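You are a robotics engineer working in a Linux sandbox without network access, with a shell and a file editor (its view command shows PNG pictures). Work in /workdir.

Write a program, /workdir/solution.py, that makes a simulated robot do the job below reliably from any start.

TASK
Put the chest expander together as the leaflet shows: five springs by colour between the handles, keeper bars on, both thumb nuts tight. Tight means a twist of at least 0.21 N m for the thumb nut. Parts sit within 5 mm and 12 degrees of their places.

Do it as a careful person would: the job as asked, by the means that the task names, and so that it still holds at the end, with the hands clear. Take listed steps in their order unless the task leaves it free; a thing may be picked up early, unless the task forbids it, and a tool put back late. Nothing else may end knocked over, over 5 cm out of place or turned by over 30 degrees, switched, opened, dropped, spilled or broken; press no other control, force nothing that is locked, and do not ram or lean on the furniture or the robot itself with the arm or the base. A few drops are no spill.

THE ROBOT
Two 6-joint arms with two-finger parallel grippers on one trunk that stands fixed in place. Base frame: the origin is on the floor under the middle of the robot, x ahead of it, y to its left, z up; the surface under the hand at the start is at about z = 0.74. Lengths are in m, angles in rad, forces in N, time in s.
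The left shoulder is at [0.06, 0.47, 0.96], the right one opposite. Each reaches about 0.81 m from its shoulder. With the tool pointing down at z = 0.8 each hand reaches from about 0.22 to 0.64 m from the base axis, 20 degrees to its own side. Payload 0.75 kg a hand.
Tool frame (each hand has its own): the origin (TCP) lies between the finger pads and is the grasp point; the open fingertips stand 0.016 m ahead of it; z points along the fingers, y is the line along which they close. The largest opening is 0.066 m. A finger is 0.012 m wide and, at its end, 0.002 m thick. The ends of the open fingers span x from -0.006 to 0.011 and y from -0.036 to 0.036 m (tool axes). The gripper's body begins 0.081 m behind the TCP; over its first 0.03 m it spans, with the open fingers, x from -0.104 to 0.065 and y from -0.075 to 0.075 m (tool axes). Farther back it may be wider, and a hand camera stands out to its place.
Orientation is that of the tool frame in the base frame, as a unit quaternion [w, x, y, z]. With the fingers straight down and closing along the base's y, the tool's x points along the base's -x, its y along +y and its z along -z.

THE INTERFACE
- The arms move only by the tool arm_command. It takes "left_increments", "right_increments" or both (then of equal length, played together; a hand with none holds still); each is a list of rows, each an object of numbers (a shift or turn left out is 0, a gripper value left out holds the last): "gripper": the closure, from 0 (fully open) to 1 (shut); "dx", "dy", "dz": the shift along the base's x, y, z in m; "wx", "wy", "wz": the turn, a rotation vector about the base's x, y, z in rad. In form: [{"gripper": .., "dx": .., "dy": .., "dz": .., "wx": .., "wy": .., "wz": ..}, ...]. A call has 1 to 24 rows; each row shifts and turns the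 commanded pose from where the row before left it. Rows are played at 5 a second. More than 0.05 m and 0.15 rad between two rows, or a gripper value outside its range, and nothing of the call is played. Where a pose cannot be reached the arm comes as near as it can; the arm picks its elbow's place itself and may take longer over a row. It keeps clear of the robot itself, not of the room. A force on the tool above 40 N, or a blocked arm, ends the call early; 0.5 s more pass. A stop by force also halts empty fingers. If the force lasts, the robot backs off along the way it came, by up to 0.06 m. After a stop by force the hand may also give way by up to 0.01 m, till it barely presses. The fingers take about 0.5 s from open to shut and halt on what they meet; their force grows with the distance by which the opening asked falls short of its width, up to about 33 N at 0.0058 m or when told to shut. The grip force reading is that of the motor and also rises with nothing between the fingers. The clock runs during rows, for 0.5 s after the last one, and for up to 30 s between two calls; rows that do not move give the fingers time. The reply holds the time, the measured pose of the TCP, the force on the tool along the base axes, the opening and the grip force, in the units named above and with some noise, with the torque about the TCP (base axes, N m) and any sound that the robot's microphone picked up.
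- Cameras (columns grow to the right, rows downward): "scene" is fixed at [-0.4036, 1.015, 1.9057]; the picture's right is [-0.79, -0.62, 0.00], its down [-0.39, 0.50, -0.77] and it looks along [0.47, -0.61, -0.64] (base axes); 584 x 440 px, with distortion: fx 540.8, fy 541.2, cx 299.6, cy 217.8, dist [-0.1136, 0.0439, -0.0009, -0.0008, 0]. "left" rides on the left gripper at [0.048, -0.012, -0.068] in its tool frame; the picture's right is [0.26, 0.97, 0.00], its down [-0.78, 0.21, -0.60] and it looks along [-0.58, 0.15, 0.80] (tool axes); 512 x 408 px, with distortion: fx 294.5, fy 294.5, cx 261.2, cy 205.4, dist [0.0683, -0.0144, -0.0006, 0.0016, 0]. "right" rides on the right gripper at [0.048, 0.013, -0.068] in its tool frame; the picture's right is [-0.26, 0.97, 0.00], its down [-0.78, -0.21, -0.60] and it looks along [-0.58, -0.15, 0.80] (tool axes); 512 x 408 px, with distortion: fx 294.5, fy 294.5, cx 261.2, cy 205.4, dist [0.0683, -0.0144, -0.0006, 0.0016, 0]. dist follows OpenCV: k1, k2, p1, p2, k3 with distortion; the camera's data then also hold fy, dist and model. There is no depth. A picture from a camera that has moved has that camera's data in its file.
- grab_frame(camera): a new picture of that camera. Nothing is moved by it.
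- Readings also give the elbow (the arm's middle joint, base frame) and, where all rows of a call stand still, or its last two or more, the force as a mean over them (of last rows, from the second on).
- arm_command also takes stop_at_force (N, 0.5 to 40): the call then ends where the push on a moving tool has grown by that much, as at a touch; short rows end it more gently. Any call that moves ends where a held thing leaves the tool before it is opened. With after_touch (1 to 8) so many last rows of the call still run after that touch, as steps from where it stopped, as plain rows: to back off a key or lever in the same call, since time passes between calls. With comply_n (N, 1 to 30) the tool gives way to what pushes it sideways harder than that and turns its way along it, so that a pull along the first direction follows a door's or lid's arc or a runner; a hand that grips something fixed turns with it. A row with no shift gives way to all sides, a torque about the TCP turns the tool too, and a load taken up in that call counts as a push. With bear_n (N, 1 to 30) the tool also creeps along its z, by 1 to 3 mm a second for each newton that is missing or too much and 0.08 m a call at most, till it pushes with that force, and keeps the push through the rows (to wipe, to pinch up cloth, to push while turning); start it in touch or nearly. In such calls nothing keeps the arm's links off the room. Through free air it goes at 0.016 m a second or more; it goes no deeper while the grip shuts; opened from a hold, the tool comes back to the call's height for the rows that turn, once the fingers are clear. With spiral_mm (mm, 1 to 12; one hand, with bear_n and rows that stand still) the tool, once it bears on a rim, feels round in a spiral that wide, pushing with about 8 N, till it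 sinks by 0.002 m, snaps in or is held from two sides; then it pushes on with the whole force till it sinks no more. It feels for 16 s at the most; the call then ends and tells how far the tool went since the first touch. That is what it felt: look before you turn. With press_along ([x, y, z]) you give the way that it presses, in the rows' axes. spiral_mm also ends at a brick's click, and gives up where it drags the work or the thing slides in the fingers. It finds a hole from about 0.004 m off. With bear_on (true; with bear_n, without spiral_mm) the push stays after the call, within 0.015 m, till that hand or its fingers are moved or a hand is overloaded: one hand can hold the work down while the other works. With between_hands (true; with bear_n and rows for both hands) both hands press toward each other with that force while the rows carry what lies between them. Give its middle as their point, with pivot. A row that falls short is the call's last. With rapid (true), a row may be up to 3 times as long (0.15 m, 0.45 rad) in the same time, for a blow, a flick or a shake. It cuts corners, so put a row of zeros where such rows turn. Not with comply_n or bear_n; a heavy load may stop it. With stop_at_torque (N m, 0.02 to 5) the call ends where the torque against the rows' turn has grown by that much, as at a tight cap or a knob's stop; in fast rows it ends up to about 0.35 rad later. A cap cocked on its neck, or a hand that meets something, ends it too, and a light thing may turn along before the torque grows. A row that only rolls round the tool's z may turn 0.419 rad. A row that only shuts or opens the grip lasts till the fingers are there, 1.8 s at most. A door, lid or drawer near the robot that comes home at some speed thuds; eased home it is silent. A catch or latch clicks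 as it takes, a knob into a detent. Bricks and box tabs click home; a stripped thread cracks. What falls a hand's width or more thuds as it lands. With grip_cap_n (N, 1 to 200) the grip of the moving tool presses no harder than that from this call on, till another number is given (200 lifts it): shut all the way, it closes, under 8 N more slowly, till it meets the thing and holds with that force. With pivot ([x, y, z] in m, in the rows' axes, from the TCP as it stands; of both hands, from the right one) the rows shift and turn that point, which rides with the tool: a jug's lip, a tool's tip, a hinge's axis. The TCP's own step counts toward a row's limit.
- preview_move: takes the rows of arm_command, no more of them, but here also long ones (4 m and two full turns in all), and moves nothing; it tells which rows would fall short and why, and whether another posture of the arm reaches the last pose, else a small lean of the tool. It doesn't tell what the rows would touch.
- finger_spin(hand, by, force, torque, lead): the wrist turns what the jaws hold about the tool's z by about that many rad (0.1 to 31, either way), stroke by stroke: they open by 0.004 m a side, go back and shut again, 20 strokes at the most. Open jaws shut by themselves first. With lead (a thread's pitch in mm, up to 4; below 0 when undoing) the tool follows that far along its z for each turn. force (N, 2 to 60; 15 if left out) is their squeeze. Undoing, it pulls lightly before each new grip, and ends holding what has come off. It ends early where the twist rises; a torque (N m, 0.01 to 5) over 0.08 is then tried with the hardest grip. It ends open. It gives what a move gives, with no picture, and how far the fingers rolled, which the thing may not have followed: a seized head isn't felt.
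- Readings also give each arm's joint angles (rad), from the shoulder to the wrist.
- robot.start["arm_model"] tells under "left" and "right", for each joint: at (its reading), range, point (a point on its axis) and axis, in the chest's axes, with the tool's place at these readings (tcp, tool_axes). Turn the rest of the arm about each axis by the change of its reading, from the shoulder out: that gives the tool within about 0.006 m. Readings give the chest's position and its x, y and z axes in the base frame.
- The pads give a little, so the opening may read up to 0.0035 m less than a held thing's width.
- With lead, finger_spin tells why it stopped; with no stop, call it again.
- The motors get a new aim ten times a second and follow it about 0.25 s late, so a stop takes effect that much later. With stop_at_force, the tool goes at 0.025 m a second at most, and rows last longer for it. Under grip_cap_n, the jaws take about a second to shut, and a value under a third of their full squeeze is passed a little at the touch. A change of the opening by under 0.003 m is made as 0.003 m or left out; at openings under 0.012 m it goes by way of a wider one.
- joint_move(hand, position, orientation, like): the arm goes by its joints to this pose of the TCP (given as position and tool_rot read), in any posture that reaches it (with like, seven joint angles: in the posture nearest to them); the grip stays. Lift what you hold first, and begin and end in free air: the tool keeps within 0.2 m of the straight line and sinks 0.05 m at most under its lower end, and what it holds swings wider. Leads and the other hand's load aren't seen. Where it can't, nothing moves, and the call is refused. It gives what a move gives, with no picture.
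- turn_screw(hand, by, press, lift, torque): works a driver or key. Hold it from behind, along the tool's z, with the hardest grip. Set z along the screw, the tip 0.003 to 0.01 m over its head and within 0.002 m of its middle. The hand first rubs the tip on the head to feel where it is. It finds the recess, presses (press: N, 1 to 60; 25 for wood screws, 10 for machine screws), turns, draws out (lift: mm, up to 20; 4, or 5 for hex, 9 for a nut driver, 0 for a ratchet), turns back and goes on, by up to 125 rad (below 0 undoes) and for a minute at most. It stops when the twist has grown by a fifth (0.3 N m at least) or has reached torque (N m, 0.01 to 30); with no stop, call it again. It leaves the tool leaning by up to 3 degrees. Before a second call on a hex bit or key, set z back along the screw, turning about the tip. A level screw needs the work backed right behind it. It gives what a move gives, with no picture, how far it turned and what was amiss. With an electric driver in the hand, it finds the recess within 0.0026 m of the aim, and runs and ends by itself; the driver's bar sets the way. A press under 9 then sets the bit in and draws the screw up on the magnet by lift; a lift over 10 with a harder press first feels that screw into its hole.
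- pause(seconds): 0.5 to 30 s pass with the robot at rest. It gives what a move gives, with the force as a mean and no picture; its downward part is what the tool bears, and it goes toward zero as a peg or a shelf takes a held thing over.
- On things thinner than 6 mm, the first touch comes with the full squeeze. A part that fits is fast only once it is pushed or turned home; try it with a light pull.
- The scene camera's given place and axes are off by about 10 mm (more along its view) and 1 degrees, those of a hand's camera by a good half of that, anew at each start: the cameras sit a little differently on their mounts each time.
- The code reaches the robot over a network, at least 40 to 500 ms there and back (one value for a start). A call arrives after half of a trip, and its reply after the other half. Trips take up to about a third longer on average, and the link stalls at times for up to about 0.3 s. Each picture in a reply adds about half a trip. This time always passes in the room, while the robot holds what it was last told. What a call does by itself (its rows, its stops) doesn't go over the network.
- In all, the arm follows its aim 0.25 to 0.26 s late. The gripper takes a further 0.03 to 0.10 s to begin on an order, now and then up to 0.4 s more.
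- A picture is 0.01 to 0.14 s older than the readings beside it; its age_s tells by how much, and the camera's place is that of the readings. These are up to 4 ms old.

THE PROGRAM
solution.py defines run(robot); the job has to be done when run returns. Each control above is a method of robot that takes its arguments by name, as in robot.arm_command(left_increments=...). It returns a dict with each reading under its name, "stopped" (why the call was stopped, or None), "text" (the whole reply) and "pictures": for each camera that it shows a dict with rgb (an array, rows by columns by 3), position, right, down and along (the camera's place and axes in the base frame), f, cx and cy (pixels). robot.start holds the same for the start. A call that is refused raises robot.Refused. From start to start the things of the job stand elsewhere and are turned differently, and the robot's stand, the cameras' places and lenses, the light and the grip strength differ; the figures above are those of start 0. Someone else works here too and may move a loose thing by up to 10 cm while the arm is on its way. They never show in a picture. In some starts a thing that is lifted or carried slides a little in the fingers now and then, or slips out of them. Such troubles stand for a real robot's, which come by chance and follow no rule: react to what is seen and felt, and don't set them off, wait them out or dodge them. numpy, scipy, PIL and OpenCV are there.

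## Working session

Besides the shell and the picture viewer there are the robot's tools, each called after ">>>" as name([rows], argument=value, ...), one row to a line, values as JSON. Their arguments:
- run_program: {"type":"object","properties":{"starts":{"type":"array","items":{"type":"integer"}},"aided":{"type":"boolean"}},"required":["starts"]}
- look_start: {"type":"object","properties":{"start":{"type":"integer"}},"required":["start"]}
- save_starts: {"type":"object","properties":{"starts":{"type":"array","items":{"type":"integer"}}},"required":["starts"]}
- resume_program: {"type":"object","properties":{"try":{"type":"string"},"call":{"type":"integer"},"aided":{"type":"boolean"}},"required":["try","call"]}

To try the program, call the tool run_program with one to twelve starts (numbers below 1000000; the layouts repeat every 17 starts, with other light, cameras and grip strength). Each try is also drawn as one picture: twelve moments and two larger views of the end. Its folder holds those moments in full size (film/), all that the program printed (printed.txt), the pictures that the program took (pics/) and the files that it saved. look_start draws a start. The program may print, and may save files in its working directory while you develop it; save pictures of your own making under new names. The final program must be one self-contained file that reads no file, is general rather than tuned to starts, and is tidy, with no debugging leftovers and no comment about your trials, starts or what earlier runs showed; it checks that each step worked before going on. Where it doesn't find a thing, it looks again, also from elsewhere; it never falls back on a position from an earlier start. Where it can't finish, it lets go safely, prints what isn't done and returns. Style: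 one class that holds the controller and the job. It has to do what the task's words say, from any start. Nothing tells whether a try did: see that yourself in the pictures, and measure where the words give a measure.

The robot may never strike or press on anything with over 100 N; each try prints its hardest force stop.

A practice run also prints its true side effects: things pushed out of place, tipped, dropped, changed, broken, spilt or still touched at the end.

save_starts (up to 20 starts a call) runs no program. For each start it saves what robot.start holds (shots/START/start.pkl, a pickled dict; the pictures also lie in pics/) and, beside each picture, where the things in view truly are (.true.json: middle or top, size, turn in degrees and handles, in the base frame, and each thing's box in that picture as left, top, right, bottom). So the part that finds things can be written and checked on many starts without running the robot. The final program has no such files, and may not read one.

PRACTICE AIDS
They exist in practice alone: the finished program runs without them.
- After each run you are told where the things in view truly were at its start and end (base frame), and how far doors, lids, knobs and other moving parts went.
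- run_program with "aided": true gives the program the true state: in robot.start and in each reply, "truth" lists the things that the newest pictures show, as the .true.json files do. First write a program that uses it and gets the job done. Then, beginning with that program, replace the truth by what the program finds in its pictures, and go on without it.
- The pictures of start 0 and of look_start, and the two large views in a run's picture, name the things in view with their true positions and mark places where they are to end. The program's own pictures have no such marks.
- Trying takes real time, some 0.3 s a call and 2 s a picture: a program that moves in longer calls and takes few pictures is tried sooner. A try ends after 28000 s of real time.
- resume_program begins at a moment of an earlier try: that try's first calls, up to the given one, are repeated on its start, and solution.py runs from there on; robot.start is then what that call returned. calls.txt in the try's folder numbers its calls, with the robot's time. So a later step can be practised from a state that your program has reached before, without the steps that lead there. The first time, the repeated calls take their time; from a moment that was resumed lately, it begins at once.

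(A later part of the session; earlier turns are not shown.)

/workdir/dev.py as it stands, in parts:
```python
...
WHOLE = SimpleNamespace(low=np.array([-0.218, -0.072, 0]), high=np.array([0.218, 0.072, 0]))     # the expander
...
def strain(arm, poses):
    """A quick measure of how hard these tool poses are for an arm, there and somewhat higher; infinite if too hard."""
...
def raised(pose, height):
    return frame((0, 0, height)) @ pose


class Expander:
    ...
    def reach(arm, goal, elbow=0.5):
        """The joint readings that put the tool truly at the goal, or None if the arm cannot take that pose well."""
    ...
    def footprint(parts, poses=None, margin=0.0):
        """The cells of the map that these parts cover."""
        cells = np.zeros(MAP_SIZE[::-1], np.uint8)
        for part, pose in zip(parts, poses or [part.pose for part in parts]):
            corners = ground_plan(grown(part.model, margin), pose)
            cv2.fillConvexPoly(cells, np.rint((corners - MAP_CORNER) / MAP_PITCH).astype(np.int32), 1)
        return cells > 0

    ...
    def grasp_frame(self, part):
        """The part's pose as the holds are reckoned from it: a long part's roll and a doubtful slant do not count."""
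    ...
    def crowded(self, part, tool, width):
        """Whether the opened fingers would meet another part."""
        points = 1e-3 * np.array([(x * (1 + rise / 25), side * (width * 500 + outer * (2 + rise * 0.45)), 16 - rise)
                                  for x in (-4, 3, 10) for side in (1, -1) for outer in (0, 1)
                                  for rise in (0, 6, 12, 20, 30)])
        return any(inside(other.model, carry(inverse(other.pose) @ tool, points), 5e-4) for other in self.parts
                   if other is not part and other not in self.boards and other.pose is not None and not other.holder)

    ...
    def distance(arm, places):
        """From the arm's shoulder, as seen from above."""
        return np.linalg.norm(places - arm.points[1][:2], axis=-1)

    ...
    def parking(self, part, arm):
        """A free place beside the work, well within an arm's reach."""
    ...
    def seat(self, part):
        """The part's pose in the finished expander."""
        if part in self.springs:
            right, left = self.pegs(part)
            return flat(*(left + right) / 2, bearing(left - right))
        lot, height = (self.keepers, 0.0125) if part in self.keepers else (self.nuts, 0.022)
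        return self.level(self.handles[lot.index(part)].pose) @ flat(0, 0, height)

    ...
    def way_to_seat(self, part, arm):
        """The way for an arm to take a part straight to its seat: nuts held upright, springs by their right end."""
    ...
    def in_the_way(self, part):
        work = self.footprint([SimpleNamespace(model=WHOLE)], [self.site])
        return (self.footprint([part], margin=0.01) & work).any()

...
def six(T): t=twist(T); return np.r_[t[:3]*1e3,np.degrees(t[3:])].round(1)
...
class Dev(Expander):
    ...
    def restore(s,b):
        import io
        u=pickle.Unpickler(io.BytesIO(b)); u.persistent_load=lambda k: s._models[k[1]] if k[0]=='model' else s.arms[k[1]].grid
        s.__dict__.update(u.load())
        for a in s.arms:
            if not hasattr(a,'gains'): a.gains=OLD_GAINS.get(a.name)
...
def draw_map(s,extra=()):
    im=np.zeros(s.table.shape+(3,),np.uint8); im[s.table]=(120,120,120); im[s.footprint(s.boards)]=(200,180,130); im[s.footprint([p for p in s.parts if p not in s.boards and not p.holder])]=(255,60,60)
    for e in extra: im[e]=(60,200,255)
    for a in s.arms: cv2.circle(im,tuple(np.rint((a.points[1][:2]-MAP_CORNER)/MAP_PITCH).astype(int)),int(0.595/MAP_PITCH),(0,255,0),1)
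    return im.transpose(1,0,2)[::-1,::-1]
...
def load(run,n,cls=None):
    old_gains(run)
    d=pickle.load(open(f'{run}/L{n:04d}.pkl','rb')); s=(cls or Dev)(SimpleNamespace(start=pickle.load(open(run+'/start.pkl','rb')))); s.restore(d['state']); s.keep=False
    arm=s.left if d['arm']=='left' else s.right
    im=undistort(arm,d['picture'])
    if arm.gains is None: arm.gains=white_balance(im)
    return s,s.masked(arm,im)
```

```bash
cd /workdir; cat src/z_dev.py; ls runs/041_start280 | head -30; cat t66.py
```

```text
import pickle, time, traceback, builtins
_log=open('log.txt','w') if __name__!='dev' else None
def print(*a):
    builtins.print(*a,file=_log,flush=True)
T0=time.time()
np.set_printoptions(suppress=True, linewidth=220)
def overlay(job,view,scale=1):
    im=cv2.resize(np.clip(view.image,0,255).astype(np.uint8),None,fx=scale,fy=scale,interpolation=cv2.INTER_CUBIC)
    job.stage(view)
    for p in job.parts:
        if p.pose is None: continue
        T=inverse(job.camera(view.arm))@job.place(p); ch=outline(p.model,inverse(T)[:3,3]); P=carry(T,p.model.points[ch]); P=P[job.in_sight(view,P,view.things)]
        for u in project(view,P): im[min(int((u[1]+.5)*scale),im.shape[0]-1),min(int((u[0]+.5)*scale),im.shape[1]-1)]=(0,255,0) if id(p) in view.fits else (255,0,255)
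    return im
def mm(x): return (np.asarray(x)*1e3).round(1)
def six(T): t=twist(T); return np.r_[t[:3]*1e3,np.degrees(t[3:])].round(1)
OLD_GAINS={}
def undistort(arm,picture): return cv2.remap(picture["rgb"].astype(np.float32), *arm.grid, cv2.INTER_CUBIC, None, cv2.BORDER_REPLICATE)
class Dev(Expander):
    calls=0; looks=0; moves=None; keep=True
    def __init__(s,robot):
        super().__init__(robot); s._models=[p.model for p in s.parts]+[s.barred]+s.attitudes[1:]+[s.bars[1]]
    def state(s):
        d={k:v for k,v in s.__dict__.items() if k not in('robot','view','moves','reply','_models','keep','undone','start0','limit','attitudes','bars')}
        import io
        f=io.BytesIO(); p=pickle.Pickler(f); big={id(q):('model',i) for i,q in enumerate(s._models)}; big.update({id(a.grid):('grid',i) for i,a in enumerate(s.arms)})
        p.persistent_id=lambda o: big.get(id(o)); p.dump(d); return f.getvalue()
    def restore(s,b):
        import io
        u=pickle.Unpickler(io.BytesIO(b)); u.persistent_load=lambda k: s._models[k[1]] if k[0]=='model' else s.arms[k[1]].grid
        s.__dict__.update(u.load())
        for a in s.arms:
            if not hasattr(a,'gains'): a.gains=OLD_GAINS.get(a.name)
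    def call(s,control,**a):
        s.calls+=1; r=super().call(control,**a)
        if s.moves is None: s.moves=[]
        s.moves.append(dict(call=s.calls,control=control,stopped=r['stopped'],**{a.name:dict(q=a.joints,aim=a.aim,bias=a.bias,F=r[a.name+'_contact_force'],M=r[a.name+'_moment'],part=bool(a.part)) for a in s.arms}))
        if r['stopped']: print('  STOP',s.calls,r['stopped'][:200])
        if 'sound' in r['text'].lower() or 'heard' in r['text'].lower(): print('  SOUND',s.calls,[l for l in r['text'].split('\n') if 'sound' in l.lower() or 'heard' in l.lower()])
        return r
    def drive(s,arm,target,*a,**k):
        q0=arm.joints; ok=super().drive(arm,target,*a,**k)
        if s.moves is None: s.moves=[]
        s.moves.append(dict(h=arm.name,q0=q0,q=arm.joints,aim=arm.aim,target=target,a=a,bias=arm.bias,band=arm.band,k=k,F=s.reply[arm.name+'_contact_force']))
        return ok
    def picture(s,arm):
        s.call("pause", seconds=0.5); picture=s.robot.grab_frame(camera=arm.name)["pictures"][arm.name]
        s.calls+=1; s.looks+=1
        if s.keep: pickle.dump(dict(state=s.state(),arm=arm.name,picture=picture),open(f'L{s.calls:04d}.pkl','wb'))
        return undistort(arm,picture)
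    def study(s,v,wanted=()):
        ok=super().study(v,wanted)
        print(f'   L{s.calls}',v.arm.name[0],'ok' if ok else 'FAIL',' '.join(f"{'*' if p in wanted else ''}{p.name[:2]}"+(f"{v.fits[id(p)].support*100:.0f}/{getattr(v.fits[id(p)],'level','n')}/{getattr(v.fits[id(p)],'surprise',0):.0f}" if id(p) in v.fits else '--') for p in s.parts if id(p) in v.fits or p in wanted))
        cv2.imwrite(f'L{s.calls:04d}.jpg',overlay(s,v)[...,::-1],[1,92]); return ok
    def report(s,what,part,*a): print(s.calls,what,part.name,*a)
    limit=9000
    def attempt(s,action):
        def wrapped():
            try: action()
            except RuntimeError: raise
            except Exception: print('BUG',traceback.format_exc()); raise
        return super().attempt(wrapped)
    def next_step(s,failures):
        if time.time()-T0>s.limit: raise KeyboardInterrupt('dev limit')
        s.mark(str(s.calls)); finish(s); print('STEP',s.lap()); super().next_step(failures)
    def plan(s):
        super().plan(); print('site',six(s.site)); cv2.imwrite('map.png',draw_map(s)[...,::-1])
    def tq(s,arm): return round(-float(chain(arm,arm.joints)[0][:3,2]@s.reply[arm.name+'_moment']),3)
    def lap(s): return f"t {s.reply['clock']:.0f} wall {time.time()-T0:.0f}"
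    def mark(s,name):
        pickle.dump(dict(state=s.state(),start={k:v for k,v in s.start0.items() if k!='truth'}),open(f'M_{name}.pkl','wb')); print('MARK',name,s.calls,'t',s.reply['clock'])
def begin(robot,resume=None,cls=None):
    cls=cls or Dev
    if resume:
        old_gains(resume.rsplit('/',1)[0]); d=pickle.load(open(resume,'rb')); job=cls(SimpleNamespace(start=d['start'])); job.restore(d['state']); job.robot=robot; job.start0=d['start']
        job.call('pause',seconds=0.5)
    else:
        job=cls(robot); job.start0=robot.start; pickle.dump(robot.start,open('start.pkl','wb'))
    return job
def finish(job): pickle.dump(job.moves,open('moves.pkl','wb'))

def draw_map(s,extra=()):
    im=np.zeros(s.table.shape+(3,),np.uint8); im[s.table]=(120,120,120); im[s.footprint(s.boards)]=(200,180,130); im[s.footprint([p for p in s.parts if p not in s.boards and not p.holder])]=(255,60,60)
    for e in extra: im[e]=(60,200,255)
    for a in s.arms: cv2.circle(im,tuple(np.rint((a.points[1][:2]-MAP_CORNER)/MAP_PITCH).astype(int)),int(0.595/MAP_PITCH),(0,255,0),1)
    return im.transpose(1,0,2)[::-1,::-1]
def old_gains(run):
    import glob
    OLD_GAINS.clear()
    for f in sorted(glob.glob(run+'/L*.pkl'))[:14]:
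        d=pickle.load(open(f,'rb'))
        if d['arm'] not in OLD_GAINS: OLD_GAINS[d['arm']]=white_balance(d['picture']['rgb'].astype(np.float32))
def load(run,n,cls=None):
    old_gains(run)
    d=pickle.load(open(f'{run}/L{n:04d}.pkl','rb')); s=(cls or Dev)(SimpleNamespace(start=pickle.load(open(run+'/start.pkl','rb')))); s.restore(d['state']); s.keep=False
    arm=s.left if d['arm']=='left' else s.right
    im=undistort(arm,d['picture'])
    if arm.gains is None: arm.gains=white_balance(im)
    return s,s.masked(arm,im)
L0007.pkl
L0010.pkl
L0013.pkl
L0016.jpg
L0016.pkl
L0019.jpg
L0019.pkl
L0022.jpg
L0022.pkl
L0025.jpg
L0025.pkl
L0028.jpg
L0028.pkl
L0031.jpg
L0031.pkl
L0034.pkl
L0037.pkl
L0040.pkl
L0043.jpg
L0043.pkl
L0046.jpg
L0046.pkl
L0049.jpg
L0049.pkl
L0052.jpg
L0052.pkl
L0055.jpg
L0055.pkl
L0059.jpg
L0059.pkl
import sys,t54,dry,dev,builtins
from dev import *
out=[]
def grasp(s,part,way,*a):
    if part.kind in('bar',):
        inland=cv2.distanceTransform(s.table.astype(np.uint8),cv2.DIST_L2,5)*MAP_PITCH; c,r=np.rint((part.pose[:2,3]-MAP_CORNER)/MAP_PITCH).astype(int)
        out.append(f"{way.arm.name[0]} {part.pose[0,3]:.2f},{part.pose[1,3]:.2f} in{inland[r,c]*100:.0f} t{way.hold.tilt} l{way.hold.lean} c{way.cost:.1f}")
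    s.next_width=way.hold.width; Dev.grasp(s,part,way,*a)
dry.Dry.grasp=grasp
def rake(s,k,a,st): out.append(f"RAKE {st:.3f}"); Dev.rake(s,k,a,st)
dry.Dry.rake=rake
for run in sys.argv[1:]:
    out.clear(); log=[]; dev.print=dry.print=lambda *a: log.append(' '.join(map(str,a)))
    s=t54.state(run); s.work(); builtins.print(int(run.split('start')[1])%17,'together' in log[-1],sum('Next' in l for l in log),' | '.join(out),flush=True)
```

```bash
cd /workdir; cat build.py; cat > t72.py <<'E'
import sys,pickle
from dev import *
run,m=sys.argv[1],sys.argv[2]
d=pickle.load(open(f'{run}/M_{m}.pkl','rb')); s=Dev(SimpleNamespace(start=d['start'])); s.restore(d['state'])
import builtins; P=builtins.print
n=s.right.nut
P(six(n.pose),'in way',s.in_the_way(n),'way',s.way_to_seat(n,s.right),'site',six(s.site))
P('seat',six(s.seat(n)),'dist',s.distance(s.right,n.pose[:2,3]),s.distance(s.right,s.seat(n)[:2,3]))
P('parking',six(s.parking(n,s.right)))
for h in n.model.holds:
    if not h.lean and not h.tilt:
        pose=s.grasp_frame(n)@h.pose
        P(h.cost,h.width,[s.reach(s.right,raised(pose,r),0.42) is not None for r in (0,0.08)],s.crowded(n,pose,h.width+0.008),strain(s.right,pose))
cv2.imwrite('tmp/m.png',cv2.resize(draw_map(s,[s.footprint([SimpleNamespace(model=WHOLE)],[s.site])])[...,::-1],None,fx=2,fy=2))
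E
OMP_NUM_THREADS=1 python3 t72.py runs/041_start280 384
```

```text
import sys
def build(files,out):
    open(out,'w').write(''.join(open('src/'+f).read() for f in files))
if __name__=='__main__':
    import glob,os
    core=sorted(os.path.basename(f) for f in glob.glob('src/[a-f]_*.py'))
    build(core,'core.py'); build(core+['z_dev.py'],'dev.py')
    if len(sys.argv)>1: build(core+sys.argv[1:],'solution.py')
[ 663.5 -420.3  740.     0.     0.  -120.5] in way False way None site [412.  64. 740.   0.   0.  90.]
seat [412.2 -56.4 762.    0.    0.   90.2] dist 0.6056133283660288 0.5432847518728458
parking [ 664. -420.  740.    0.    0.   90.]
0 0.0272 [False, False] False inf
0 0.0272 [False, False] False inf
0 0.0272 [False, False] False inf
0 0.0272 [False, False] False inf
0 0.0272 [False, False] False inf
0 0.0272 [False, False] False inf
0 0.0272 [False, False] False inf
0 0.0272 [False, False] False inf
0 0.0272 [False, False] False inf
0 0.0272 [False, False] False inf
0 0.0272 [False, False] False inf
0 0.0272 [False, False] False inf
```

View /workdir/tmp/m.png

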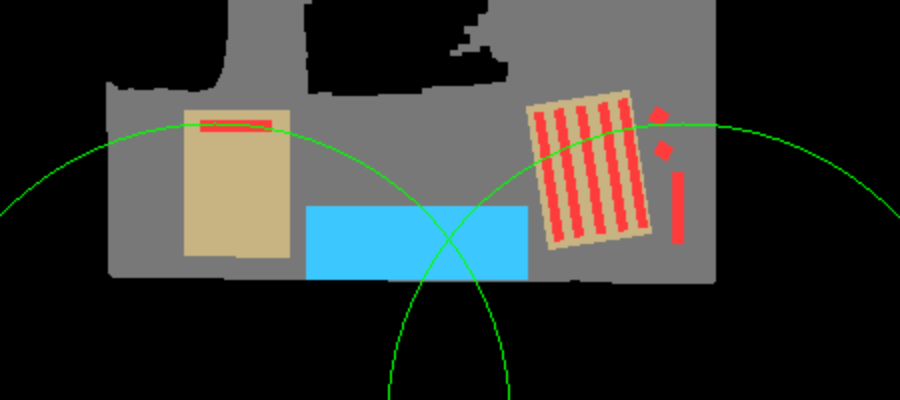

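```bash
cd /workdir; sed -n 160,180p runs/041_start291/log.txt | cut -c1-170; sed -n 283,312p runs/041_start291/log.txt | cut -c1-170; ls runs/041_start291/L07[0-4]*
```

```text
399 lies thumb nut [-0.3 -1.   0.1 -0.   0.   0.1]
MARK 399 399 t 731.3
STEP t 731 wall 640
Next: fetching the right thumb nut
   L403 r ok ha97/0/1 *th88/0/1
   L406 r ok ha87/0/1 *th96/0/1
414 gripped thumb nut 25.2 [ 0.6 -0.1  0.9  0.3  0.2  0. ]
DROP 417 right [ 581.2 -270.   841.3]
Trouble: dropped on purpose
MARK 418 418 t 766.8
STEP t 767 wall 664
   L424 r FAIL da90/0/1 re82/0/3 bl93/1/2 bl85/1/2 ye91/1/2 ye94/1/2 *th--
   L426 r ok da92/0/1 re84/0/1 bl89/0/1 bl86/0/1 ye90/0/1 ye93/0/1 *th100/n/0
   L429 r ok ha90/0/3 bl94/1/2 bl94/1/2 ye92/1/2 ye95/1/2 *th97/n/0
FOUND 429 thumb nut 0 [ 548.3 -193.2  738.9   -0.6   -0.    -0. ]
Next: spring 3 (red spring)
429 stopover thumb nut right [452.  -4. 740.   0.   0. 120.] 0.32 0
   L432 r ok re80/0/1 bl93/0/2 *th90/n/0
   L435 r ok re88/0/1 ke100/0/2 *th83/n/0
440 gripped thumb nut 27.0 [-0.2  0.1  1.   0.2  0.1 -0.3]
   L447 r ok ha87/0/0 *th86/0/2
   L700 r ok *th99/0/2
700 held thumb nut 25.2 [-0.8 -0.1 -0.9 -0.2  1.7 -0.2]
702 laid thumb nut [-1.1  0.1  2.8 -1.8 -0.8  0.7] [-1.0, 1.5, 2.6]
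   L708 r ok re96/0/1 bl91/0/1 *th88/0/2
708 lies thumb nut [-2.5  1.2  0.  -0.  -0.   0.7]
MARK 708 708 t 1303.3
STEP t 1303 wall 1103
Next: fetching the left thumb nut
708 stopover thumb nut right [456.   0. 740.   0.   0.  60.] 0.32 0
   L711 r ok bl93/0/1 ye94/0/2 ye97/0/2 *th93/0/2
   L714 r ok bl98/0/1 ye98/0/1 *th82/0/1
Trouble: the fingers do not get to it
MARK 721 721 t 1322.4
STEP t 1322 wall 1123
Next: fetching the left thumb nut
723 stopover thumb nut right [456.   0. 740.   0.   0.  60.] 0.32 0
   L726 r ok bl96/0/1 ye95/0/1 ye96/0/1 *th92/0/1
   L729 r ok bl98/0/1 ye96/0/1 *th85/0/1
Trouble: the fingers do not get to it
MARK 735 735 t 1340.8
STEP t 1341 wall 1150
   L740 r ok da78/0/1 ha87/0/3 bl88/1/1 ye85/1/2 ye90/1/2 *th97/n/0
   L743 r ok ha93/0/2 re99/0/1 bl94/0/2 bl93/0/2 ye92/0/2 ye95/0/1 *th97/n/0
FOUND 743 thumb nut 0 [ 547.5 -192.1  739.    -0.8   -0.     0. ]
Next: fetching the left thumb nut
743 stopover thumb nut right [456.   0. 740.   0.   0.  60.] 0.32 0
   L746 r ok bl96/0/1 ye94/0/0 ye96/0/1 *th95/0/1
   L749 r ok bl98/0/1 ye96/0/0 *th82/0/0
Trouble: the fingers do not get to it
MARK 755 755 t 1373.1
runs/041_start291/L0700.jpg
runs/041_start291/L0700.pkl
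runs/041_start291/L0708.jpg
runs/041_start291/L0708.pkl
runs/041_start291/L0711.jpg
runs/041_start291/L0711.pkl
runs/041_start291/L0714.jpg
runs/041_start291/L0714.pkl
runs/041_start291/L0726.jpg
runs/041_start291/L0726.pkl
runs/041_start291/L0729.jpg
runs/041_start291/L0729.pkl
runs/041_start291/L0740.jpg
runs/041_start291/L0740.pkl
runs/041_start291/L0743.jpg
runs/041_start291/L0743.pkl
runs/041_start291/L0746.jpg
runs/041_start291/L0746.pkl
runs/041_start291/L0749.jpg
runs/041_start291/L0749.pkl
```

```bash
cd /workdir; sed -n 405,460p runs/041_start286/log.txt | cut -c1-170;  sed -n 536,600p runs/041_start286/log.txt | cut -c1-170
```

```text
   L931 r ok re89/0/1 ke95/0/0 *th96/0/1
931 held thumb nut 25.2 [-0.4  0.1 -1.   0.   0.3  0. ]
933 laid thumb nut [ 0.6  0.   2.1 -0.2 -0.3 -0. ] [-2.0, 0.1, 3.2]
   L939 r ok re97/0/1 bl97/0/1 ke98/0/0 *th91/0/1
939 lies thumb nut [-0.3  0.9  0.1 -0.   0.  -0. ]
MARK 939 939 t 1275.2
STEP t 1275 wall 1214
Next: spring 3 (red spring)
939 stopover thumb nut right [408.  44. 740.   0.   0.  60.] 0.45 0
   L942 r FAIL bl100/0/0 ye85/0/1 ye92/0/0 *th--
Trouble: it is not where it was
MARK 942 942 t 1281.9
STEP t 1282 wall 1220
   L945 l FAIL pa100/0/1 *th--
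   L948 l FAIL pa100/0/1 ke96/0/1 *th--
   L951 l FAIL pa100/0/0 ha79/0/2 *th--
   L954 l FAIL pa98/0/1 ha82/0/1 *th--
   L957 l FAIL pa99/0/1 *th--
   L960 l FAIL pa100/0/0 ke90/0/1 *th--
   L964 r FAIL da86/0/2 bl81/0/1 bl87/0/2 ye89/0/1 ye87/0/0 *th--
   L967 r FAIL da94/0/1 re94/0/1 bl93/0/1 bl83/0/1 ye94/0/0 ye93/0/0 *th--
   L970 r FAIL da84/0/2 ha90/0/1 *th--
   L973 r FAIL bl94/0/1 ye93/0/1 *th--
   L976 r ok da95/0/1 re86/0/1 bl83/0/1 ye74/0/1 th98/0/0 *th70/n/0
   L979 r ok re84/0/0 bl85/0/1 bl77/0/2 ye89/0/0 ye91/0/1 ke98/0/1 th97/0/0 *th79/n/0
FOUND 979 thumb nut 1.57 [ 434.2 -272.6  739.9   -0.3   -0.3 -103.9]
Next: spring 3 (red spring)
979 stopover thumb nut right [ 404.   36.  740.   -0.   -0. -120.] 0.32 0
   L982 r FAIL bl99/0/1 bl73/0/1 ye92/0/1 ye94/0/1 *th--
Trouble: it is not where it was
MARK 982 982 t 1353.1
STEP t 1353 wall 1273
   L986 r ok da94/0/1 *re86/n/0 bl87/0/0 bl78/0/1 ye88/0/0 ye91/0/0 th96/0/0
   L989 r ok *re90/n/0 bl73/0/1 bl81/0/0 ye83/0/1 ye81/0/0 ke97/0/1 th87/0/1
FOUND 989 red spring 0 [ 453.4 -351.6  759.8   -0.2    0.4  166.8]
   L992 l FAIL pa99/0/0 *th--
   L995 l FAIL pa100/0/1 ke96/0/0 *th--
   L998 l FAIL pa99/0/0 ha78/0/1 *th--
   L1001 l FAIL pa99/0/1 ha83/0/1 *th--
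   L1004 l FAIL pa100/0/1 *th--
   L1007 l FAIL pa100/0/1 ke90/0/1 *th--
   L1010 r FAIL da87/0/2 bl81/0/1 bl87/0/1 ye84/0/1 ye88/0/0 *th--
   L1013 r FAIL da95/0/1 re94/0/1 bl92/0/1 bl81/0/1 ye93/0/0 ye94/0/0 *th--
   L1016 r FAIL da86/0/2 ha89/0/1 *th--
   L1019 r FAIL ha100/0/0 bl95/0/1 ye92/0/0 *th--
   L1022 r ok da92/0/1 re87/0/1 bl80/0/1 ye74/0/1 th96/0/0 *th69/n/0
   L1025 r ok re84/0/0 bl86/0/0 bl79/0/1 ye88/0/0 ye91/0/0 ke98/0/0 th97/0/0 *th87/n/0
FOUND 1025 thumb nut 1.57 [ 433.8 -271.5  741.1    1.2   -1.2   77.5]
Next: spring 3 (red spring)
1025 stopover thumb nut right [408.  40. 740.   0.   0.  60.] 0.32 0
   L1028 r FAIL bl99/0/0 ye93/0/1 ye94/0/1 *th--
Trouble: it is not where it was
MARK 1028 1028 t 1435.9
STEP t 1436 wall 1339
   L1033 l FAIL pa100/0/1 *th--
   L1036 l FAIL pa100/0/0 ke97/0/0 *th--
   L1193 l FAIL pa99/0/1 ha78/0/1 *th--
   L1196 l FAIL pa98/0/1 ha81/0/1 *th--
   L1199 l FAIL pa100/0/0 *th--
   L1202 l FAIL pa100/0/1 ke93/0/1 *th--
   L1206 r ok da87/0/1 bl82/0/1 bl87/0/1 ye88/0/1 ye88/0/0 *th71/n/0
   L1209 r ok re87/0/1 bl81/0/1 bl79/0/1 ye88/0/0 ye90/0/0 ke98/0/0 th95/0/0 *th87/n/0
FOUND 1209 thumb nut 1.57 [ 434.4 -271.8  738.9    0.9   -1.    76.9]
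Next: spring 3 (red spring)
1209 stopover thumb nut right [408.  40. 740.   0.   0.  60.] 0.32 0
   L1212 r ok bl99/0/0 bl75/0/1 ye92/0/1 ye94/0/0 *th71/n/0
   L1215 r ok ha79/0/1 bl93/0/2 bl82/0/1 ye90/0/1 ye89/0/0 *th78/n/0
1220 gripped thumb nut 25.2 [-1.3 -1.1  0.1  0.5 -0.4  0.2]
   L1226 r ok ha84/0/0 *th85/0/2
1226 held thumb nut 25.2 [0.2 0.2 1.5 0.  1.6 0.9]
1229 laid thumb nut [ 0.9 -0.8  3.5  0.  -0.3 -0.1] [2.9, 4.1, -0.9]
   L1235 r ok ha83/0/1 *th76/n/0
1235 lies thumb nut [-0.7  0.2 -0.7 -0.2  0.5  0.7]
MARK 1235 1235 t 1806.1
STEP t 1806 wall 1646
Next: fetching the left thumb nut
   L1240 l ok ha84/0/1 *th76/n/0
Trouble: it has been moved
MARK 1240 1240 t 1820.4
STEP t 1820 wall 1656
Next: fetching the left thumb nut
   L1243 l ok ha84/0/2 *th80/n/0
Trouble: it has been moved
MARK 1243 1243 t 1824.2
STEP t 1824 wall 1661
   L1248 l FAIL ha91/0/2 *th--
   L1251 l ok pa97/0/1 ha84/0/2 *th73/n/0
   L1254 l FAIL ha91/0/1 ha98/0/1 *th--
   L1257 l FAIL pa100/0/1 *th--
   L1260 l FAIL pa100/0/1 ke97/0/1 *th--
   L1263 l FAIL pa99/0/1 ha76/0/1 *th--
   L1266 l FAIL pa99/0/0 ha81/0/1 *th--
   L1269 l FAIL pa100/0/0 *th--
   L1272 l FAIL pa100/0/1 ke94/0/1 *th--
   L1275 r FAIL da86/0/1 ha86/0/1 bl84/0/1 bl90/0/1 ye89/0/1 ye86/0/0 *th--
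   L1278 r FAIL da94/0/1 re95/0/1 bl92/0/1 bl81/0/0 ye93/0/0 ye93/0/0 *th--
   L1281 r FAIL da85/0/2 ha89/0/1 *th--
   L1284 r FAIL ha99/0/0 bl96/0/1 ye93/0/0 *th--
   L1287 r FAIL da93/0/1 re87/0/1 bl78/0/1 ye83/0/1 th94/0/0 *th--
   L1290 r FAIL da92/0/2 re93/0/2 bl80/0/1 ye93/0/1 ye93/0/1 ke99/0/1 *th--
Trouble: a thumb nut is not to be seen
MARK 1290 1290 t 1907.5
STEP t 1908 wall 1725
   L1293 l FAIL pa100/0/1 *th--
   L1296 l FAIL pa100/0/1 ke97/0/0 *th--
   L1299 l FAIL pa100/0/1 ha78/0/1 *th--
   L1302 l FAIL pa99/0/1 ha83/0/1 *th--
   L1305 l FAIL pa99/0/1 *th--
   L1308 l FAIL pa100/0/1 ke93/0/1 *th--
   L1311 r FAIL da89/0/1 bl84/0/1 bl89/0/1 ye88/0/0 ye85/0/0 *th--
   L1314 r FAIL da94/0/1 re94/0/1 bl94/0/1 bl85/0/1 ye92/0/0 ye93/0/0 *th--
   L1317 r ok da82/0/2 ha88/0/1 *th78/n/0
   L1321 l FAIL ha86/0/1 ha80/0/1 *th--
   L1325 r FAIL ha98/0/1 bl92/0/1 ye94/0/0 *th--
   L1328 r FAIL da93/0/1 re86/0/1 bl79/0/1 ye82/0/1 th95/0/0 *th--
   L1331 r FAIL da97/0/2 re94/0/2 bl75/0/1 ye95/0/1 ye88/0/1 ke100/0/1 *th--
Trouble: a thumb nut is not to be seen
MARK 1331 1331 t 1984.3
STEP t 1984 wall 1784
   L1334 l FAIL pa99/0/1 *th--
   L1337 l FAIL pa100/0/1 ke97/0/0 *th--
```

```bash
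cd /workdir; python3 mont.py runs/041_start291/L0711.jpg runs/041_start291/L0714.jpg runs/041_start291/L0743.jpg runs/041_start291/L0749.jpg -c 2 -s 1.3; cp tmp/m.png tmp/m1.png;  python3 mont.py runs/041_start286/L0942.jpg runs/041_start286/L0979.jpg runs/041_start286/L1235.jpg runs/041_start286/L1243.jpg runs/041_start286/L1254.jpg runs/041_start286/L1321.jpg -c 3 -s 1.1; cat src/b_filter.py | sed -n 150,413p
```

```text
    def shake(self, parts, shift, rise=0.0):
        for part in parts:
            self.doubt[part.at, part.at] += self.shaken(part, shift, rise)

    def forget(self, part, pose, doubt=0.0):
        """Gives a part a new pose that owes nothing to what was known of it."""
        self.doubt[part.at], self.doubt[:, part.at] = 0, 0
        self.doubt[part.at, part.at], part.pose, part.holder = doubt, pose, None

    def hand_over(self, part, holder):
        """From now on the part moves with the holder's tool, or with nothing."""
        place, rates = self.place(part), self.place_rates(part)
        part.holder, part.pose = holder, inverse(self.tool(holder)) @ place if holder else place
        change = np.eye(len(self.doubt))
        change[part.at] = adjoint(inverse(place)) @ (rates - (self.tool_rates(holder) if holder else 0))
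        self.doubt = change @ self.doubt @ change.T

    # ---------------------------------------------------------------------------------- seeing

    def picture(self, arm):
        """A picture of a hand's camera, taken at rest and undistorted."""
        self.call("pause", seconds=0.5)
        image = self.robot.grab_frame(camera=arm.name)["pictures"][arm.name]["rgb"].astype(np.float32)
        return cv2.remap(image, *arm.grid, cv2.INTER_CUBIC, None, cv2.BORDER_REPLICATE)

    @staticmethod
    def develop(arm, image):
        (xs, ys), (rows, columns) = arm.grid, image.shape[:2]
        valid = (xs > 3) & (xs < columns - 4) & (ys > 2) & (ys < rows - 3)
        valid[[0, -1]], valid[:, [0, -1]] = False, False
        view = prepare(image * arm.gains, valid, arm.gains)
        view.arm, view.lens, view.fits, view.things = arm, arm.lens, {}, []
        return view

    def find_fingers(self, arm, images):
        """Learns how the camera sits on the hand. The dark fingers stand out in the brightest of several pictures."""
        arm.gains = white_balance(np.vstack(images))
        view = self.develop(arm, np.max(images, axis=0))
        fingers = SimpleNamespace(kind="fingers", model=finger_shape(arm.width), pose=np.eye(4), holder=arm, at=None)
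        view.things = [(fingers.model, inverse(arm.mount))]
        fits = filter(None, [self.fit(view, fingers, 0.0) for _ in range(3)])
        fit = max(fits, key=lambda fit: fit.likeness, default=None)
        self.report("fingers", arm, len(images), fit and round(fit.support, 2))
        if fit and fit.support > 1.04 - 0.035 * len(images):
            self.fuse(lambda: self.in_camera(arm, fingers), fit.pose, fit.info, fit.pull)
            arm.calibrated = True

    def masked(self, arm, image):
        """A developed picture without the camera's own fingers."""
        view, (rows, columns) = self.develop(arm, image), image.shape[:2]
        xs, ys = np.meshgrid(np.arange(1.5, columns, 4), np.arange(1.5, rows, 4))
        rays = np.c_[xs.ravel(), ys.ravel(), np.ones(xs.size)] @ np.linalg.inv(arm.lens).T
        hand = hand_shape(arm.width)
        hand.planes.pop()
        covered = hidden(hand, arm.mount[:3, 3], carry(arm.mount, rays), 8e-4).reshape(xs.shape)
        view.valid &= cv2.resize(covered.astype(np.float32), (columns, rows)) < 0.3
        return view

    def stage(self, view):
        """Lists everything that may hide a part, posed in the camera's frame."""
        other = self.other(view.arm)
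        things = [(part.model, self.place(part)) for part in self.parts if part.pose is not None]
        back = inverse(self.camera(view.arm))
        view.things = [(model, back @ pose) for model, pose in things + [(hand_shape(other.width), self.tool(other))]]

    def other(self, arm):
        return self.right if arm is self.left else self.left

    @staticmethod
    def in_sight(view, points, things):
        """Which points of the camera's frame are in the picture and not behind one of the things."""
        clear = (points[:, 2] > 0.02) & view.valid[pixels(view, points)]
        for model, pose in things:
            middle, radius = carry(pose, (model.low + model.high) / 2), np.linalg.norm(model.high - model.low) / 2
            nearest = points * np.clip(points @ middle / np.square(points).sum(1), 0, 1)[:, None]
            near = np.flatnonzero(clear & (np.linalg.norm(nearest - middle, axis=1) < radius + 0.005))
            if len(near):
                back = inverse(pose)
                clear[near] = ~hidden(model, back[:3, 3], carry(back, points[near]))
        return clear

    def fit(self, view, part, extra, narrow=None):
        """Looks for a part about where it is expected, with some extra doubt. None if too little of it is in sight."""
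        model = part.model
        expected, rates = self.in_camera(view.arm, part)
        doubt = rates @ self.doubt @ rates.T + extra
        if narrow is not None:
            doubt = np.linalg.solve(np.eye(6) + doubt @ narrow, doubt)
        others = [(m, p) for m, p in view.things if m is not model or np.abs(p - expected).max() > 1e-6]

        def visible(pose):
            chosen = outline(model, inverse(pose)[:3, 3])
            clear = self.in_sight(view, carry(pose, np.vstack([model.points[chosen], model.spots + (0, 0, 5e-4)])),
                                  others + [(model, pose)])
            chosen, spots = chosen[clear[:len(chosen)]], np.flatnonzero(clear[len(chosen):])
            return (chosen, spots) if image_edges(view, model, pose, chosen)[3].sum() > 50 else None

        samples = visible(expected)
        pose = samples and search(view, model, expected, doubt, *samples, self.random)
        for _ in range(2):
            samples = samples and visible(pose)
            if not samples:
                return None
            fit = refine(view, model, pose, expected, doubt, samples[0])
            pose = fit.pose
        spots = samples[1]
        cues = view.cues[(SENSES + model.tints[spots], *pixels(view, carry(pose, model.spots[spots])))]
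        fit.tint = (cues.sum() + 1) / (len(cues) + 1)
        fit.share = len(samples[0]) / len(outline(model, inverse(pose)[:3, 3]))
        return fit

    def unrest(self, part):
        """Four doubts for a part: it has stayed put, or has moved a little, somewhat or much."""
        if part.holder:
            return [self.slid(part, amount) for amount in (0, 0.5, 1.5, 5)]
        return [self.shaken(part, shift, 0 if part.kind in ("handle", "board") else rise)
                for shift, rise in ((0, 0), (0.0015, 0.0003), (0.004, 0.003), (0.015, 0.004))]

    def track(self, view, part, wanted):
        """Follows a known part into a picture. A wanted one is sought further off, too."""
        levels, best = self.unrest(part), None
        self.stage(view)
        for level in range(4 if wanted else 2):
            fit = self.fit(view, part, levels[level])
            if fit and fit.share > 0.6 and fit.support < 0.45:
                part.missing = True
            if fit and (fit.tint > 0.35 or not level) and not self.taken(view, part, fit) and (
                    not best or fit.support > best.support + 0.05):
                best = fit
            if best and best.support > (0.85 if wanted and not level else 0.78):
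                break
            if level and not part.holder and (not fit or fit.share < 0.2):
                break
        if not best or best.support < (0.63 if wanted else 0.72):
            return
        expected, rates = self.in_camera(view.arm, part)
        lead = best.info @ twist(inverse(expected) @ best.pose) + best.pull

        def weigh(level):
            """The evidence for a level of unrest, and by how many deviations the fit would then move the state."""
            doubt = rates @ self.doubt @ rates.T + levels[level]
            blend = np.eye(6) + best.info @ doubt
            pull = np.linalg.solve(blend, lead)
            evidence = (lead @ doubt @ pull - np.linalg.slogdet(blend)[1]) / 2 - 3 * level
            return evidence, level, np.sqrt(pull @ doubt @ pull)

        _, best.level, best.surprise = max(map(weigh, range(len(levels))))
        if best.surprise < 6 and (best.level < 2 or wanted and best.support > 0.72):
            self.doubt[part.at, part.at] += levels[best.level]
            self.accept(view, part, best)
        else:
            self.report("rejected", part, wanted, best.level, round(best.surprise, 1), round(best.support, 2), round(best.share, 2))

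    def accept(self, view, part, fit):
        self.fuse(lambda: self.in_camera(view.arm, part), fit.pose, fit.info, fit.pull)
        view.fits[id(part)], part.missing = fit, False

    def detect(self, view, part):
        """Seeks a part of unknown place all over the table in a picture."""
        corner, pitch = np.array([0.15, view.arm.side * 0.28 - 0.5]), 0.0015
        height = TABLE + part.height
        image, valid = from_above(view, self.camera(view.arm), height + part.rim, corner, (440, 668), pitch)
        above = prepare(image, valid, view.arm.gains)
        places = corner + 2 * pitch * np.stack(np.meshgrid(np.arange(220), np.arange(334)), axis=2)
        usable = above.valid[::2, ::2] & (np.minimum(*[self.distance(arm, places) for arm in self.arms]) < 0.75)
        patterns = {"nut": self.attitudes[:1], "bar": self.bars[:1 if self.site is None else 2]}
        guesses, least = [], 0.7
        if part in self.nuts and self.site is not None:     # it may have tumbled, and it mirrors what it lies next to
            least = 0.5
            for spot in self.spots("yellow"):
                usable &= np.linalg.norm(places - spot[:2], axis=2) > 0.01
        for pattern in patterns.get(part.kind, [part.model]):
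            scores, headings = match(blurred_cues(above, 2.5)[:, ::2, ::2], pattern, 2 * pitch)
            peaks = np.nonzero((scores == cv2.dilate(scores, np.ones((9, 9)))) & usable & (scores > least))
            for cell in sorted(zip(*peaks), key=lambda cell: -scores[cell])[:6]:
                pose = flat(*places[cell], height, headings[cell])
                guesses += [(*guess, scores[cell]) for guess in self.ways_up(part, pattern, pose)]
        if self.stud_awaits(part):
            guesses.append((self.attitudes[0], raised(self.seat(part), 0.003), 3))
        self.identify(view, part, guesses)

    def spots(self, tint):
        """Where the parts that lie at known places have this tint."""
        return [spot for part in self.parts if part.pose is not None and not part.holder
                for spot in carry(part.pose, part.model.spots[part.model.tints == TINTS.index(tint)])]

    def stud_awaits(self, part):
        """Whether this is a nut whose keeper bar is on."""
        return part in self.nuts and self.keepers[self.nuts.index(part)] not in self.parts

    def is_over_stud(self, part, pose):
        return self.stud_awaits(part) and np.linalg.norm((pose - self.seat(part))[:2, 3]) < 0.012

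    def ways_up(self, part, pattern, pose):
        """The models and poses that a part at this place may have: once the work has begun, a nut may have tumbled."""
        if part not in self.nuts or self.site is None:
            return [(pattern, pose)]
        return [(model, pose @ flat(0, 0, 0, yaw)) for model in self.attitudes
                for yaw in np.arange(0, max(model.period, 0.1), np.pi / 4)]

    def identify(self, view, part, guesses):
        """Gives a part the best of some guesses (model, pose, head start), or no place if none fits the picture."""
        height, roll, pitch = {"board": (0.0003, 0.001, 0.001), "spring": (0.005, 0.4, 0.025),
                               "nut": (0.01, 0.025, 0.025)}.get(part.kind, (0.005, 0.025, 0.025))
        if self.site is not None and part.kind in ("bar", "spring", "handle"):       # it may lie across something
            height, roll, pitch = 0.007, max(roll, 0.05), 0.02 if part.kind == "bar" else 0.05
        found, model, doubt = [], part.model, spread(0.2, 0.2, height, roll, pitch, 1.0)
        support, share, tint = {"bar": (0.82, 0.75, 0.45),                          # a plain bar is easily mistaken
                                "nut": (0.68, 0.5, 0.35)}.get(part.kind, (0.68, 0.5, 0.45))
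        view.fits.pop(id(part), None)
        for part.model, pose, lead in guesses:
            self.forget(part, pose, doubt)
            self.stage(view)
            sight = carry(inverse(pose), self.camera(view.arm)[:3, 3])
            narrow = spread(0, 0, 0, 0, 0, 1 / 0.06)
            narrow[:3, :3] = (np.eye(3) - np.outer(sight, sight) / (sight @ sight)) / 0.004 ** 2
            fit = self.fit(view, part, 0.0, narrow)
            self.note(view, part, fit, lead)
            if not (fit and fit.support > support and fit.tint > tint and fit.share > share):
                continue
            over_stud = self.is_over_stud(part, self.camera(view.arm) @ fit.pose)
            if not self.taken(view, part, fit) and not (over_stud and part.model.angle):
                found.append((fit.likeness + lead + 0.03 * (part.model is model), part.model, pose, fit))
        _, part.model, pose, fit = max(found, key=lambda option: option[0], default=(0, model, None, None))
        self.forget(part, pose, doubt)
        if fit:
            self.accept(view, part, fit)

    def taken(self, view, part, fit):
        """Whether another part of the same kind already lies where this one seems to be."""
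        spot = carry(self.camera(view.arm), fit.pose[:3, 3])
        return not part.holder and any(
            np.linalg.norm(other.pose[:3, 3] - spot) < 0.012 for other in self.parts
            if other is not part and other.pose is not None and not other.holder and other.kind == part.kind)

    def study(self, view, wanted=()):
        """Follows the known parts that a picture shows well, then seeks the wanted ones of unknown place."""
        eye = self.camera(view.arm)[:3, 3]
        unknown = [part for part in wanted if part.pose is None]
        for part in self.parts:
            if part.pose is not None:
                distance = np.linalg.norm(self.place(part)[:3, 3] - eye)
                if part in wanted or (eye[2] > TABLE + 0.25 if part in self.boards else distance < 0.33):
                    self.track(view, part, part in wanted)
        for part in wanted:
            fit = view.fits.get(id(part))
            if part in unknown:
                self.detect(view, part)
            elif part in self.nuts and fit and self.seems_tumbled(part, fit):
                guesses = self.ways_up(part, part.model, self.level(part.pose))
                self.identify(view, part, [(*guess, 0) for guess in guesses])
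        return all(id(part) in view.fits for part in wanted[:1])

    def seems_tumbled(self, nut, fit):
        """Whether a near and slanting view shows a loose nut that is not clearly upright."""
        sight = inverse(fit.pose)[:3, 3]
        if self.site is None or nut.holder or not sight[2] / 0.98 < np.linalg.norm(sight) < 0.25:
            return False
        return (fit.likeness < 0.75 or nut.model.angle > 0) and not self.is_over_stud(nut, nut.pose)

    def note(self, *args):
        pass
```

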